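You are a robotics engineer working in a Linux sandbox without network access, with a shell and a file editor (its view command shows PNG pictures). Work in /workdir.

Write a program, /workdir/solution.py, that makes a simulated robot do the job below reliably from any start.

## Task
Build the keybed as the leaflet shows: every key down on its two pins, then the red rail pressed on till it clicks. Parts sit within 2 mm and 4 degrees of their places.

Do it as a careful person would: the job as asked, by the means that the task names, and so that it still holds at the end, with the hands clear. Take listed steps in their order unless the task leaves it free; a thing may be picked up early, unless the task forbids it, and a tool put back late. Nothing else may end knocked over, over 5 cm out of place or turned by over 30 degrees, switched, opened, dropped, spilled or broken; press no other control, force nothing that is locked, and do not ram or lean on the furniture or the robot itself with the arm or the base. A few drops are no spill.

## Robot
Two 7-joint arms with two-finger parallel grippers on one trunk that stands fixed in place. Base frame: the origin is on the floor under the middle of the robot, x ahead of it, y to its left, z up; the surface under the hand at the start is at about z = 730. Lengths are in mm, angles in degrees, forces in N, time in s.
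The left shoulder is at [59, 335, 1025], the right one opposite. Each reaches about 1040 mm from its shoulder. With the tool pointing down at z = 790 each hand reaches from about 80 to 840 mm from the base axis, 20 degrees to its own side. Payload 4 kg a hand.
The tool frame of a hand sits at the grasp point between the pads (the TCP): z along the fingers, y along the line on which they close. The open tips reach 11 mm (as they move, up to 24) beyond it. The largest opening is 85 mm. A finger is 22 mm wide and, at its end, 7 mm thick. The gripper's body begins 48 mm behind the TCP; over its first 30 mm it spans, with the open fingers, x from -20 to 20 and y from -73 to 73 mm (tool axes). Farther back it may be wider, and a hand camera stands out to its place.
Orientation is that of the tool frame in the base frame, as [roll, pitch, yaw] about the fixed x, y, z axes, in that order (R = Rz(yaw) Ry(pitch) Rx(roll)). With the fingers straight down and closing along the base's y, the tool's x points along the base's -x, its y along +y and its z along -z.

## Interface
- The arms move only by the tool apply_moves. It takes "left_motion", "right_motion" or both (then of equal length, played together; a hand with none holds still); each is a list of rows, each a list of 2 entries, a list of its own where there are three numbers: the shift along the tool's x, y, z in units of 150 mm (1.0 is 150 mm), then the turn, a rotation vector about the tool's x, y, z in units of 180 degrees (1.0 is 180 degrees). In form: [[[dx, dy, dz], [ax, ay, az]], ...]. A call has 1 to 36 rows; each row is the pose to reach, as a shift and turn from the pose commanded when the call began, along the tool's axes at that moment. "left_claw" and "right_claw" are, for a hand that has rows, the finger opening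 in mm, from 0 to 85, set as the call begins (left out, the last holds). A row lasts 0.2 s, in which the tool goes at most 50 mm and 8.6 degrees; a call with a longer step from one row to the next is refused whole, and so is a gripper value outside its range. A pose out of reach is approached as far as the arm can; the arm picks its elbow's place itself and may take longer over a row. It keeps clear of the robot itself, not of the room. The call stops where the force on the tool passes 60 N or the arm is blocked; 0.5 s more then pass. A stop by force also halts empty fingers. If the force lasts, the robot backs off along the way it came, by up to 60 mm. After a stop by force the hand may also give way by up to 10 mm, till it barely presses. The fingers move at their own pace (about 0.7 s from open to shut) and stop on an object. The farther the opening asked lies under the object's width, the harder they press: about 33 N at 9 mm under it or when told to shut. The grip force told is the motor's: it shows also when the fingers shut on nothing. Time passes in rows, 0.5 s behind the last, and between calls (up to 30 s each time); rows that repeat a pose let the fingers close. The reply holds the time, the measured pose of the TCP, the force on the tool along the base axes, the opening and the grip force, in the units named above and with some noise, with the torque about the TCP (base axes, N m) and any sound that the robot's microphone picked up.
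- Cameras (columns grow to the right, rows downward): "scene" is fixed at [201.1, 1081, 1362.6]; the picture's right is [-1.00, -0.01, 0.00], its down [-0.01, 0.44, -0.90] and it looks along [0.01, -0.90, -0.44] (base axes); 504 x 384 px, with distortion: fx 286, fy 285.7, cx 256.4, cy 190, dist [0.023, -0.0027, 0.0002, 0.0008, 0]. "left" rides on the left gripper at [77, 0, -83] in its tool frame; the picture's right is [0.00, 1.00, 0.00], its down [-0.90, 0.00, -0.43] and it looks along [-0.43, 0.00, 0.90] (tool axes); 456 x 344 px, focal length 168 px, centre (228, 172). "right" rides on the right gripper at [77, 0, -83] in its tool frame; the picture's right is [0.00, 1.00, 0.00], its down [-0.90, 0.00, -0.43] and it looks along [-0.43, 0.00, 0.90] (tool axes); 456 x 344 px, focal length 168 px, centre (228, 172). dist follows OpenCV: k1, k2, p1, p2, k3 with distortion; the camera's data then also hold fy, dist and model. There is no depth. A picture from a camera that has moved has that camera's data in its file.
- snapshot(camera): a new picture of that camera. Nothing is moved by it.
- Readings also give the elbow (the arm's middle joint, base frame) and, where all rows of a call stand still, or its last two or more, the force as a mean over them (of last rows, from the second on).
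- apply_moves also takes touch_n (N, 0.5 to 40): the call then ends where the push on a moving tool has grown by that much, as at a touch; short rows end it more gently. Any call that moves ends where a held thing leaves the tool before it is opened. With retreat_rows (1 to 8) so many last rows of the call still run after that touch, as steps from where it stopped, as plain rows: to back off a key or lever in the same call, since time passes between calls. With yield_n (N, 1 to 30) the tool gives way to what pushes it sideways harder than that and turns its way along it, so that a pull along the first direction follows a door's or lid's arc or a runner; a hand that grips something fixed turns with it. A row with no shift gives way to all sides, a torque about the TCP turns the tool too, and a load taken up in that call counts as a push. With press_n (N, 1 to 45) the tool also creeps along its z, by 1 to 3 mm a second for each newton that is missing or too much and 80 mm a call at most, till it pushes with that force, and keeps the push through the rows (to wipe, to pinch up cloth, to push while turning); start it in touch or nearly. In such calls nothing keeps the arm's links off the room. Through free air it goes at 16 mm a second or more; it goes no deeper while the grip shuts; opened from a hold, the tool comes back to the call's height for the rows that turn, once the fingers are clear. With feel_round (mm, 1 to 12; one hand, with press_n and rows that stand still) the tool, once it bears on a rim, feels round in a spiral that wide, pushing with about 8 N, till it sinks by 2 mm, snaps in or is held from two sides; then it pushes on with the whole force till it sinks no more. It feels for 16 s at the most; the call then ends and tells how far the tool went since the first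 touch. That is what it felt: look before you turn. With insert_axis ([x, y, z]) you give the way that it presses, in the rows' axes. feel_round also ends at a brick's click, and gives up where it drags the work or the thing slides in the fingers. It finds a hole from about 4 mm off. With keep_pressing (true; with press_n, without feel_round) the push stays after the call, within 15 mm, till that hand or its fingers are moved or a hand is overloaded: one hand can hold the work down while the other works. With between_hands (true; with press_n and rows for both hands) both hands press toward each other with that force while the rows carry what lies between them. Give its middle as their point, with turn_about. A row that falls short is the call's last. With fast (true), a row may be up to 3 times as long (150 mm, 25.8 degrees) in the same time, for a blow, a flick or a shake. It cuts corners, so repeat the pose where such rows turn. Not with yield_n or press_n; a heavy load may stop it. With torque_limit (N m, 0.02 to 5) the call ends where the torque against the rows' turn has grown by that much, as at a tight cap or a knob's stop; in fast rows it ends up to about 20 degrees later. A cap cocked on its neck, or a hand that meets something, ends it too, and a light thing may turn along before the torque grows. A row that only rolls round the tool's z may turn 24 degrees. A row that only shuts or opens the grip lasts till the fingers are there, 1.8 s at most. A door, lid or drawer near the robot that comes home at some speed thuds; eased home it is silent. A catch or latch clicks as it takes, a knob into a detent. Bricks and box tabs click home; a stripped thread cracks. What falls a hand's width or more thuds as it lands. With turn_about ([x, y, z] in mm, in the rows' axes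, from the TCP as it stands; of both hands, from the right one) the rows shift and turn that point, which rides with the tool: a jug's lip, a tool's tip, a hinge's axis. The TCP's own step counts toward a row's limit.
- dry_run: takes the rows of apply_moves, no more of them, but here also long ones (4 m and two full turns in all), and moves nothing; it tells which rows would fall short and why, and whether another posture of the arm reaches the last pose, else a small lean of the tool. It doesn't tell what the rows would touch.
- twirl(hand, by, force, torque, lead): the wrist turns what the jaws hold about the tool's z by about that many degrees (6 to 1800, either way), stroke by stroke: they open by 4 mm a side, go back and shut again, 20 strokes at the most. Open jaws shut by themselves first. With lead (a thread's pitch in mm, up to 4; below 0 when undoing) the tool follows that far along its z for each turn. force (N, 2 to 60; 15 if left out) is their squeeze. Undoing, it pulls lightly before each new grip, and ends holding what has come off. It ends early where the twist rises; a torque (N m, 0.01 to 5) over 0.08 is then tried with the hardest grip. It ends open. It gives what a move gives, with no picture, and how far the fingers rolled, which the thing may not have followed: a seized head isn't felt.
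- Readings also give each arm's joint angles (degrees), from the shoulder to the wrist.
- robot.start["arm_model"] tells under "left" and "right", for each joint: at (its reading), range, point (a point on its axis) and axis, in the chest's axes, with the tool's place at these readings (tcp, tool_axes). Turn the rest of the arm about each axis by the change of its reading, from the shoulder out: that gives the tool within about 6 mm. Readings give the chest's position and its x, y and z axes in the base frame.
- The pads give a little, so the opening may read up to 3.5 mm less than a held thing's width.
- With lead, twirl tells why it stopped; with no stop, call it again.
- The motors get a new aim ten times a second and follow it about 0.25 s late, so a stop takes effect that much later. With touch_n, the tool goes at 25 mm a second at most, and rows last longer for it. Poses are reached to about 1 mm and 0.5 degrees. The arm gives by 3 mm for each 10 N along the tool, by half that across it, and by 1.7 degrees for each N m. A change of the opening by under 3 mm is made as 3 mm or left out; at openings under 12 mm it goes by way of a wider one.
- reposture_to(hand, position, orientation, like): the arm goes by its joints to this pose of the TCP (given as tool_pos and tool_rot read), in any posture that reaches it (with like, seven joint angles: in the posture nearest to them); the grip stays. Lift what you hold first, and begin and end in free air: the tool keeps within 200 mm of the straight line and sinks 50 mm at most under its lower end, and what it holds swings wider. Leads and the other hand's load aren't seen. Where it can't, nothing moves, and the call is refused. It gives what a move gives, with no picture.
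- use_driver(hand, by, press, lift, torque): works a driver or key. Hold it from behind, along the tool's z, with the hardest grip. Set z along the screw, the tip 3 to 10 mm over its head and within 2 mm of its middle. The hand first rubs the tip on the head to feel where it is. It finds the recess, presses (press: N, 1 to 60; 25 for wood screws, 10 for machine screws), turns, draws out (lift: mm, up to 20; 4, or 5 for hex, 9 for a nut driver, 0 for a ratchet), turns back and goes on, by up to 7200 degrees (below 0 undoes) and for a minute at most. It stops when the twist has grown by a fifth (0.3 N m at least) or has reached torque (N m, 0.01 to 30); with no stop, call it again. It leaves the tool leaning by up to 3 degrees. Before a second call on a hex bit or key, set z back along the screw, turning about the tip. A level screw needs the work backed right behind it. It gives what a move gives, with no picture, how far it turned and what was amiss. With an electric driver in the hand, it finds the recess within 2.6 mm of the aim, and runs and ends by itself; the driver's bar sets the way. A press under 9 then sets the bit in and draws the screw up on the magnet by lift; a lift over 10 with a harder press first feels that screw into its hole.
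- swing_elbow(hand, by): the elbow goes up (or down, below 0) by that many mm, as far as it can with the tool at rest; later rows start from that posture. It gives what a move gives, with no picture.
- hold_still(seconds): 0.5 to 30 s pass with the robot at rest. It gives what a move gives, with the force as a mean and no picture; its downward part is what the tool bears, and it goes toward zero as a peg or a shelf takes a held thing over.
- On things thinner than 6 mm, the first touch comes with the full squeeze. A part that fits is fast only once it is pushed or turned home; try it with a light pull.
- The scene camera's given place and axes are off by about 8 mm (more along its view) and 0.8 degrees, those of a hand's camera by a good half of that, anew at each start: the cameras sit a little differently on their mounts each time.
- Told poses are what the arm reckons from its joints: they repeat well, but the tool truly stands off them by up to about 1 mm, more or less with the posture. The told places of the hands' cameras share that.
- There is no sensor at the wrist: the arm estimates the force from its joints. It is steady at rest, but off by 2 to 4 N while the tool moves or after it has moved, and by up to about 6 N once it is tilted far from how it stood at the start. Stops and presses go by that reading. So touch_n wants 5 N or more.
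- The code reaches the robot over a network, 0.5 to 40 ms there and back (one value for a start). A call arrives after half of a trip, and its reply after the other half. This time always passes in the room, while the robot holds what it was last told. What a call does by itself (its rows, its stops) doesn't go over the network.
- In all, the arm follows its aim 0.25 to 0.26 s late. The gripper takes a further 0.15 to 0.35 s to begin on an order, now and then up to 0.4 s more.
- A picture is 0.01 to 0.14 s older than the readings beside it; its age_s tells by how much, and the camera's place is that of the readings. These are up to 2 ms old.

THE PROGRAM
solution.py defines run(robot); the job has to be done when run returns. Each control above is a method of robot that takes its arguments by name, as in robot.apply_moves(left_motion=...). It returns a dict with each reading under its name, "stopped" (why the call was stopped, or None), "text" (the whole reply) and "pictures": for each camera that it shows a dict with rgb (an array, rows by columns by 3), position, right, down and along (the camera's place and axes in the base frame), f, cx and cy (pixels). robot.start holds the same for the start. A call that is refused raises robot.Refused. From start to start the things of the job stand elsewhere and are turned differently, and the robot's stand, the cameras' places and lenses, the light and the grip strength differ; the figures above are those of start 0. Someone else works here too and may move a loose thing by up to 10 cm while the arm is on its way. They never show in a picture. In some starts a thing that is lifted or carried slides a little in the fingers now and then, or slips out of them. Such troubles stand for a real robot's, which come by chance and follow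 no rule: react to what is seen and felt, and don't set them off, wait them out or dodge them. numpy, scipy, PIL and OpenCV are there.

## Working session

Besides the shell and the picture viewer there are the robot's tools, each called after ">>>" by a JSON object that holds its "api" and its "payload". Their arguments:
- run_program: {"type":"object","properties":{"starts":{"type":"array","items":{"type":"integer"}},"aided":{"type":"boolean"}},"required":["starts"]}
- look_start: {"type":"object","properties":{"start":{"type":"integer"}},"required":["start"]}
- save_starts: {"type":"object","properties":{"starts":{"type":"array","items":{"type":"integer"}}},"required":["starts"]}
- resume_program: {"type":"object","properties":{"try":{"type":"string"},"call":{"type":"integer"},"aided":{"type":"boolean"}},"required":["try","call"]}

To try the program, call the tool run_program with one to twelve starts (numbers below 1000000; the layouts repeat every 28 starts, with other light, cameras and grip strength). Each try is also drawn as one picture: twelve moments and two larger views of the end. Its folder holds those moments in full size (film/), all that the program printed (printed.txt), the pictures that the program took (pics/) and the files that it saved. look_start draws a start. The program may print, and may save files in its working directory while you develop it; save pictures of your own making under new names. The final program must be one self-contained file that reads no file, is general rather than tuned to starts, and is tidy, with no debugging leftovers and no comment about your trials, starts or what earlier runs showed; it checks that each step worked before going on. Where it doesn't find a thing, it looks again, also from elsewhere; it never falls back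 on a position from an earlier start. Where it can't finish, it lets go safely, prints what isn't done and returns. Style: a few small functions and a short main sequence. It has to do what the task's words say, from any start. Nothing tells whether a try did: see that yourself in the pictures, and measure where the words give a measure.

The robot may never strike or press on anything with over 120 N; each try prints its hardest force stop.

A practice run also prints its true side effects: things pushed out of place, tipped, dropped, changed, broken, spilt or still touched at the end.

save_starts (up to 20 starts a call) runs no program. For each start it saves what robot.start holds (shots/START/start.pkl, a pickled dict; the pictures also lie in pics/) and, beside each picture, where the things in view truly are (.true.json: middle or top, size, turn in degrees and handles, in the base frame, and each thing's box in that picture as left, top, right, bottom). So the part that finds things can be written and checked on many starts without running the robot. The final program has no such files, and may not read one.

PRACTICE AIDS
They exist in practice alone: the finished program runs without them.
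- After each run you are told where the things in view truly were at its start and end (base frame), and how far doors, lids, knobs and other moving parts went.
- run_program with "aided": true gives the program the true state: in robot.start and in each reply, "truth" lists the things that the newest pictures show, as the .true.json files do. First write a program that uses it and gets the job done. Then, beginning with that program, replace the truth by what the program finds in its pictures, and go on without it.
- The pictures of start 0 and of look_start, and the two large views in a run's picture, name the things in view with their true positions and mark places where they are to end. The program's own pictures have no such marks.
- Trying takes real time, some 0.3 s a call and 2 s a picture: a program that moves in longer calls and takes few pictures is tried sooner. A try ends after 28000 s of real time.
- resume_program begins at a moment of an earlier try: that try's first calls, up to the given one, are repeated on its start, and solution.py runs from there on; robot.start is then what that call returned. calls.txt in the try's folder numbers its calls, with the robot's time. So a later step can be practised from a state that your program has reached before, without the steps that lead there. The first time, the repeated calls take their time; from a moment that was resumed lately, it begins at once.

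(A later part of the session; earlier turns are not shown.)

```bash
cd /workdir && sed -n 760,1200p solution.py
```

```text
    bench.wall = max(bench.wall, *(apply(part.pose, part.shape.footprint)[:, 0].max() for part in bench.parts))


def effort(bench, arm, places, grips):
    """For each place of a part and each grip on it, how hard it is to get the hand there; 1 is too hard."""
    hands = places[:, None] @ grips
    ahead = (hands[..., 0, :3] - hands[..., 2, :3] / 2) @ CORNERS.T
    beyond = ahead.max(-1) + hands[..., 0, 3] - (hands[..., 2, 3] - TABLE) / 2 - bench.wall
    return np.max([arm.strain(hands), arm.strain(raised(hands, HOVER)), (beyond + 5) / 25], axis=0)


def fenced(bench, points, aim):
    """The coordinates of a hand, drawn in till these points of it are clear of what stands round the mat."""
    x, y, z = apply(pose(*aim), points).T
    low, sides = y[z < z.min() + 35], bench.mat[:, 0, 1]
    back = max((x - (z - TABLE) / 2).max() - bench.wall, 0)
    return aim - [back, max(low.max() - sides.max() - 45, 0) + min(low.min() - sides.min() + 45, 0), 0, 0, 0, 0]


def crowding(bench, part, hands):
    """For each pose of the hand on a part, how near it comes to the other parts; 1 is touching."""
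    boxes = np.vstack([gripper(part.shape.width + 5), CAMERA])
    points = np.vstack([apply(other.pose, other.shape.edges[::2, 0]) for other in bench.parts if other is not part]
                       + [[0, 0, 0]])
    near = cKDTree(points).query_ball_point(hands[:, :3, 3], 150)
    return np.array([1 - distance(boxes, apply(inv(hand), points[some + [-1]])).min() / 7
                     for hand, some in zip(hands, near)]).clip(0)


def price(effort):
    return effort ** 2 + 10 * (effort > 1)


def awkwardness(grips):
    """The price of leaning the hand."""
    return 2 * (1 - grips[:, 2, 2]) + 4 * abs(grips[:, 2, 1])


def best_carry(bench, part, goals, grips, extra=0):
    """The cheapest way to bring a part to one of the goals: its price, the arm and the grip."""
    hands = part.pose @ grips
    each = price(crowding(bench, part, hands)) + awkwardness(hands) + bench.luck.random(len(grips)) * bench.mishaps / 10
    table = np.array([price(effort(bench, arm, part.pose[None], grips)) + price(effort(bench, arm, goals, grips))
                      for arm in bench.arms]) + each + extra
    arm, _, grip = np.unravel_index(table.argmin(), table.shape)
    return table.min(), bench.arms[arm], grips[grip]


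def free_places(bench, part, ghosts):
    """Poses on the mat in which a part lies clear, and the price of going by way of each to its seat.

    The ghosts are places through which the frame is still to slide."""
    others, shape = [other for other in bench.parts + ghosts if other is not part], part.shape.upright
    taken = cKDTree(np.vstack([apply(other.pose, other.shape.footprint)[:, :2] for other in others]))
    spots = [(x, y) for x in range(340, 800, 25) for y in range(-500, 501, 25)
             if cv2.pointPolygonTest(bench.mat, (x, y), True) > 40]
    places = np.array([pose(x, y, TABLE, yaw) for x, y in spots for yaw in range(0, 360, 20)])
    points = part.shape.footprint[::9, :2] @ places[:, :2, :2].transpose(0, 2, 1) + places[:, None, :2, 3]
    places = places[taken.query(points, distance_upper_bound=20)[0].min(1) > 16]
    places = bench.luck.permutation(places)[:600]
    if not len(places):
        raise Mishap("the mat has no free place")
    goal = ([bench.frame] + ghosts)[-1].pose @ next(seat for kind, seat in LEAFLET if kind is shape)
    onward = np.min([price(effort(bench, arm, places, shape.grips)) + price(effort(bench, arm, goal[None], shape.grips))
                     + awkwardness(shape.grips) for arm in bench.arms], axis=(0, 2))
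    return places, onward + norm((places - part.pose)[:, :2, 3], axis=1) / 1000


def way_out(bench, part):
    """The short slide after which a crowded part is best to grip."""
    others, plans = [other for other in bench.parts if other is not part], []
    for angle in np.radians(range(0, 360, 20)):
        way = [pose(length * np.cos(angle), length * np.sin(angle)) for length in (10, 20, 32)]
        end = way[-1] @ part.pose
        plans.append((crowding(bench, part, end @ part.shape.grips[::3]).mean()
                      + 5 * sum(overlap(Part(part.shape, shift @ part.pose), others) for shift in way)
                      + max(40 - cv2.pointPolygonTest(bench.mat, tuple(end[:2, 3]), True), 0) / 20, way[-1]))
    return min(plans, key=lambda plan: plan[0])[1]


def frame_shift(bench):
    """The least slide of the frame that brings every seat within reach, and the parts that lie in its way."""
    frame = bench.frame
    shifts = np.array([pose(-x, y) for x in range(0, 201, 10) for y in range(-100, 101, 20)])
    hardest = np.max([np.min([effort(bench, arm, shifts @ frame.pose @ seat, shape.grips) for arm in bench.arms],
                             axis=(0, 2)) for shape, seat in LEAFLET], axis=0)
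    lengths = norm(shifts[:, :2, 3], axis=1)
    if hardest[lengths.argmin()] < 0.93:
        return [], []
    plans, prices = [], lengths + 1000 * (hardest - 0.7).clip(0)
    for i in prices.argsort()[:12]:
        swept = [Part(FRAME, pose(*shifts[i, :2, 3] * share) @ frame.pose) for share in (0.3, 0.65, 1)]
        blocking = [part for part in bench.loose if any(gap(part, ghost) < 5 for ghost in swept)]
        plans.append((prices[i] + 20 * len(blocking), swept, blocking))
    return min(plans, key=lambda plan: plan[0])[1:]


# ---------------------------------------------------------------- handling

def sight(bench, arm, part):
    """Sees anew where a lying part is."""
    if arm.load:
        arm.load[0].pose = arm.hand @ inv(arm.load[1])
    if part.on_table:
        view, expected = arm.look(), level(part.pose)
        seen = max((refine(Part(part.shape, expected), [view], [p for p in bench.parts if p is not part], moves)
                    for moves in ([IN_PLACE, NEARBY] if part is bench.frame or not part.support else [IN_PLACE])),
                   key=lambda seen: seen.support - norm((seen.pose - expected)[:2, 3]) / 150)
        if seen.support < (0.25 if part.shape.colour == "black" else 0.44) - 0.02 * bench.mishaps:
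            raise Mishap(f"the {part.shape.name} is not where it was")
        part.pose, part.support = seen.pose, seen.support


def take(bench, arm, part, grip):
    """Shuts the fingers on a lying part."""
    bench.use(arm).set_fingers(45)
    arm.travel(raised(part.pose @ grip, HOVER))
    sight(bench, arm, part)
    hand = part.pose @ grip
    arm.set_fingers(part.shape.width + (10 if crowding(bench, part, hand[None])[0] < 0.5 else 5))
    arm.move(raised(hand, 28))
    arm.trim(0.7)
    if arm.move(hand, step=4, touch_n=8) and (arm.hand - hand)[2, 3] > 4:
        arm.move(raised(hand, 28), step=8)
        raise Mishap(f"the fingers came down on something at the {part.shape.name}")
    arm.set_fingers(0)
    arm.load = part, pose(*np.where([1, 0, 1, 0, 1, 0], coords(inv(part.pose) @ arm.hand), coords(grip)))
    if arm.opening < 3 and not part.on_table:
        bench.phantoms.append(Part(part.shape, part.pose))
    check_load(arm)


def holds(arm):
    return -1.5 < arm.opening - arm.load[0].shape.width < 3


def check_load(arm):
    if not holds(arm):
        raise Mishap(f"the {arm.load[0].shape.name} is not in the fingers")


def carry(bench, arm, place):
    """Carries the held part gently, just over the height of the keybed."""
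    part, grip = arm.load
    points = np.vstack([CORNERS, apply(inv(grip), part.shape.footprint)])
    arm.travel(place @ grip, grip[2, 3] + 57, step=16, fence=functools.partial(fenced, bench, points))
    check_load(arm)


def let_go(arm, room):
    arm.set_fingers(arm.opening + room)
    arm.load = None
    arm.rise(28)


def put_down(bench, arm, ghosts=()):
    """Lays the held part on a free place, from which it can be carried to its seat."""
    part, grip = arm.load
    places, prices = free_places(bench, part, list(ghosts))
    prices += price(effort(bench, arm, places, grip[None])[:, 0])
    best = prices.argsort()[:60]
    place = places[best[np.argmin(prices[best] + price(crowding(bench, part, places[best] @ grip)))]]
    carry(bench, arm, raised(place, 30))
    arm.move(raised(place @ grip, -1), step=3, touch_n=6)
    part.pose, part.support = place, 0
    let_go(arm, 10)


def hand_over(bench, giver):
    """Passes a toppled part to the other hand, which holds it a quarter turn nearer to upright."""
    (part, _), taker = giver.load, next(arm for arm in bench.arms if arm is not giver)
    shape = toppled(part.shape.upright, 90 * (part.shape.turn[2, 2] < -0.5))
    change = part.shape.turn @ inv(shape.turn)
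    meeting = pose(480, 0, TABLE + 85, 90 + 90 * giver.sign * change[1, 2], roll=45 * change[1, 2])
    carry(bench, giver, meeting)
    grip = shape.grips[np.argmin(9 * awkwardness(shape.grips) + taker.strain(meeting @ change @ shape.grips)
                                 - shape.grips[:, 0, 3] / 10)]
    taker.set_fingers(shape.width + 16)
    taker.travel(meeting @ change @ grip @ pose(z=60))
    check_load(giver)
    if taker.move(meeting @ change @ grip, step=5, touch_n=8):
        taker.move(meeting @ change @ grip @ pose(z=60))
        raise Mishap(f"the {shape.name} cannot be passed to the other hand")
    taker.set_fingers(0)
    giver.set_fingers(giver.opening + 14)
    part.shape, giver.load, taker.load = shape, None, (part, grip)
    giver.move(pose(*giver.aim) @ pose(z=60))
    check_load(taker)
    return bench.use(taker)


def touch(bench, arm, spot, turns=(0,)):
    """Sets shut fingertips lightly on a spot, best with the given arm; gives the arm that did."""
    hands = np.vstack([pose(yaw=yaw) @ grips([(0, 0)], 0) for yaw in turns])
    prices = np.array([2 * price(effort(bench, other, spot[None], hands)[0]) + 0.3 * (other is not arm)
                       for other in bench.arms])
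    turn = 1 - (spot @ hands)[:, :2, 0] @ arm.hand[:2, 0]
    which, best = np.unravel_index((prices + awkwardness(hands) + 0.1 * turn).argmin(), prices.shape)
    arm, hand = bench.use(bench.arms[which]), spot @ hands[best]
    arm.set_fingers(0)
    arm.travel(raised(hand, 20), height=85)
    arm.move(raised(hand, -7), step=1.5, touch_n=6)
    return arm


def draw_out(bench, arm, part):
    """Slides a part away from what it lies against, with the fingertips on its top."""
    shift = way_out(bench, part)
    arm = touch(bench, arm, part.pose @ part.shape.spot)
    arm.move(shift @ pose(*arm.aim), step=3, press_n=6)
    arm.rise(35)
    part.pose, part.support = shift @ part.pose, 0


def leaves_room(grips):
    """Which grips on a toppled part leave room for the other hand."""
    return (grips[..., 0, 3] < 0) & (grips[..., 0, 2] < 0.1)


def lay_aside(bench, part, ghosts=()):
    """Moves a part to a free place; a toppled one is turned on the way."""
    places, prices = free_places(bench, part, list(ghosts))
    grips, fallen = part.shape.grips, part.shape is not part.shape.upright
    if not fallen:
        grips = np.vstack([grips @ pose(z=-FINGER) @ pose(roll=roll) @ pose(z=FINGER) for roll in (0, 7, -7, 14, -14)])
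    _, arm, grip = best_carry(bench, part, places, grips, prices[:, None] + 3 * (fallen & ~leaves_room(grips)))
    if crowding(bench, part, (part.pose @ grip)[None])[0] > (1 if bench.mishaps % 3 < 2 else 0.5):
        return draw_out(bench, arm, part)
    take(bench, arm, part, grip)
    put_down(bench, hand_over(bench, arm) if fallen and leaves_room(grip) else arm, ghosts)


def bring_frame_near(bench):
    """Slides the empty frame toward the robot, if some of its seats are out of reach."""
    for _ in range(5):
        swept, blocking = frame_shift(bench)
        if not swept:
            return
        for part in blocking:
            lay_aside(bench, part, swept)
        _, arm, grip = best_carry(bench, bench.frame, swept[-1].pose[None], FRAME.grips)
        take(bench, arm, bench.frame, grip)
        goal = pose(*(swept[-1].pose - bench.frame.pose)[:2, 3]) @ pose(*arm.aim)
        if not arm.move(goal, step=4, touch_n=25):
            arm.trim(1)
            arm.move(goal, step=2, touch_n=20)
        bench.frame.pose = level(arm.hand @ inv(grip))
        let_go(arm, 10)
        arm.set_fingers(45)
        arm.rise(20)
        sight(bench, arm, bench.frame)
    raise Mishap("the frame cannot be brought within reach")


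def fetch(bench, shape, seat):
    """Takes up a part of this shape in a grip that also serves at its seat; if there is none, moves the part first."""
    for bearable in (2, 2, 2, 13):
        parts, plans = [part for part in bench.loose if part.shape is shape], []
        if not parts:
            raise Mishap(f"the {shape.name} is not to be seen")
        for part in parts * (1 + (shape is RAIL)):
            part.pose = part.pose @ pose(yaw=180 * (shape is RAIL))
            plans.append((*best_carry(bench, part, (bench.frame.pose @ seat)[None], shape.grips), part, part.pose))
        cost, arm, grip, part, part.pose = min(plans, key=lambda plan: plan[0])
        if cost < bearable:
            take(bench, arm, part, grip)
            return arm
        lay_aside(bench, part)
    raise Mishap(f"the {shape.name} cannot be brought to its seat")


def lower(arm, hand):
    """Lowers the held part onto its pins, and feels for them where it sticks; tells whether both are well in it."""
    shape = arm.load[0].shape
    deep_enough = hand[2, 3] + (4.5 if shape is RAIL else 8.5)
    for height in (26, 21):
        if not arm.move(raised(hand, height), step=2, touch_n=8):
            arm.trim(0.7)
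        check_load(arm)
    arm.move(raised(hand, shape.release), step=1.5, touch_n=6)
    for _ in range(3):
        check_load(arm)
        if arm.hand[2, 3] < deep_enough or not arm.push(8, 3, feel_round=3):
            break
        arm.trim(1)
    check_load(arm)
    return arm.hand[2, 3] < deep_enough


def set_on(bench, arm, seat):
    """Sets the held part on its pins and lets it go."""
    part, grip = arm.load
    carry(bench, arm, raised(bench.frame.pose @ seat, 35))
    for shift in (0, 0, 4, -4):
        sight(bench, arm, bench.frame)
        hand = bench.frame.pose @ seat @ pose(shift) @ grip
        if lower(arm, hand):
            part.pose, part.support = bench.frame.pose @ seat, 0
            let_go(arm, 5)
            return part
        arm.rise(30)
        arm.move(raised(hand, 35), step=5)
    raise Mishap(f"the {part.shape.name} does not go onto its pins")


def press(bench, arm, spot, force):
    """Presses on a spot with the shut fingertips; gives how high above the spot they stopped."""
    arm = touch(bench, arm, spot, range(0, 180, 15) if force > 20 else (0,))
    if force > 6 and fingertips(arm.hand) > spot[2, 3] - 4:
        arm.push(force, 12, yield_n=5)
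    height = fingertips(arm.hand) - spot[2, 3]
    arm.rise(25 + 1.2 * force)
    return height


def press_key(bench, arm, key):
    """Presses a key lightly; tells whether it is down."""
    return any(-3 < press(bench, arm, key.pose @ key.shape.spot, force) < 2 for force in (6, 15))


def press_rail(bench, arm, rail):
    """Presses the rail till it clicks, in the middle and then at the ends; tells whether it is down."""
    for x, force in ((0, 33), (85, 40), (-85, 40), (0, 45)):
        height = press(bench, arm, rail.pose @ RAIL.spot @ pose(x), force)
        if any(other.clicked for other in bench.arms):
            return True
    return abs(height) < 0.8


def install(bench, shape, seat):
    """Brings a part of this shape to its seat on the frame and presses it home."""
    arm = fetch(bench, shape, seat)
    part = set_on(bench, arm, seat)
    if not (press_rail if shape is RAIL else press_key)(bench, arm, part):
        raise Mishap(f"the {shape.name} is not down in its place")
    bench.loose.remove(part)
    bench.missing.remove(shape)
    bench.frame.shape = carrying(bench.frame.shape, shape, seat)


def clear_hands(bench):
    """Lays down what is held, notes where something was lost, and parks the arms."""
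    for arm in sorted(bench.arms, key=lambda arm: arm.load is not None):
        if arm.load and arm.load[0] is not bench.frame:
            part, grip = arm.load
            part.pose, part.support = arm.hand @ inv(grip), 0
            if holds(arm):
                put_down(bench, arm)
        if arm.load:
            let_go(arm, 12)
        arm.park()


def look_over(bench):
    """Surveys the table, and sets the parts that have fallen upright on it, the topmost first."""
    for _ in range(6):
        clear_hands(bench)
        survey(bench)
        fallen = [part for part in bench.loose if not part.ready]
        if fallen:
            lay_aside(bench, max(fallen, key=lambda part: (part.pose @ part.shape.middle)[2, 3]))
        elif not bench.unseen or bench.mishaps > 1:
            return
        else:
            raise Mishap(f"the {bench.unseen[0].name} is not to be seen")
    raise Mishap("not all parts lie upright")


def persist(bench, step, *details):
    """Does a step; after a mishap it looks over the table again and tries anew."""
    bench.phantoms.clear()
    for bench.mishaps in range(10):
        try:
            if bench.mishaps or not bench.frame:
                look_over(bench)
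            return step(bench, *details)
        except (Mishap, bench.robot.Refused) as mishap:
            print("Trying again:", mishap)
    raise Mishap("too many mishaps")


def run(robot):
    bench = Bench(robot)
    for arm in bench.arms:
        arm.unwind()
    try:
        persist(bench, bring_frame_near)
        for shape, seat in LEAFLET:
            persist(bench, install, shape, seat)
    except Mishap:
        print("Not done:", ", ".join(shape.name for shape in bench.missing))
    for _ in range(3):
        with contextlib.suppress(Mishap, robot.Refused):
            clear_hands(bench)
```

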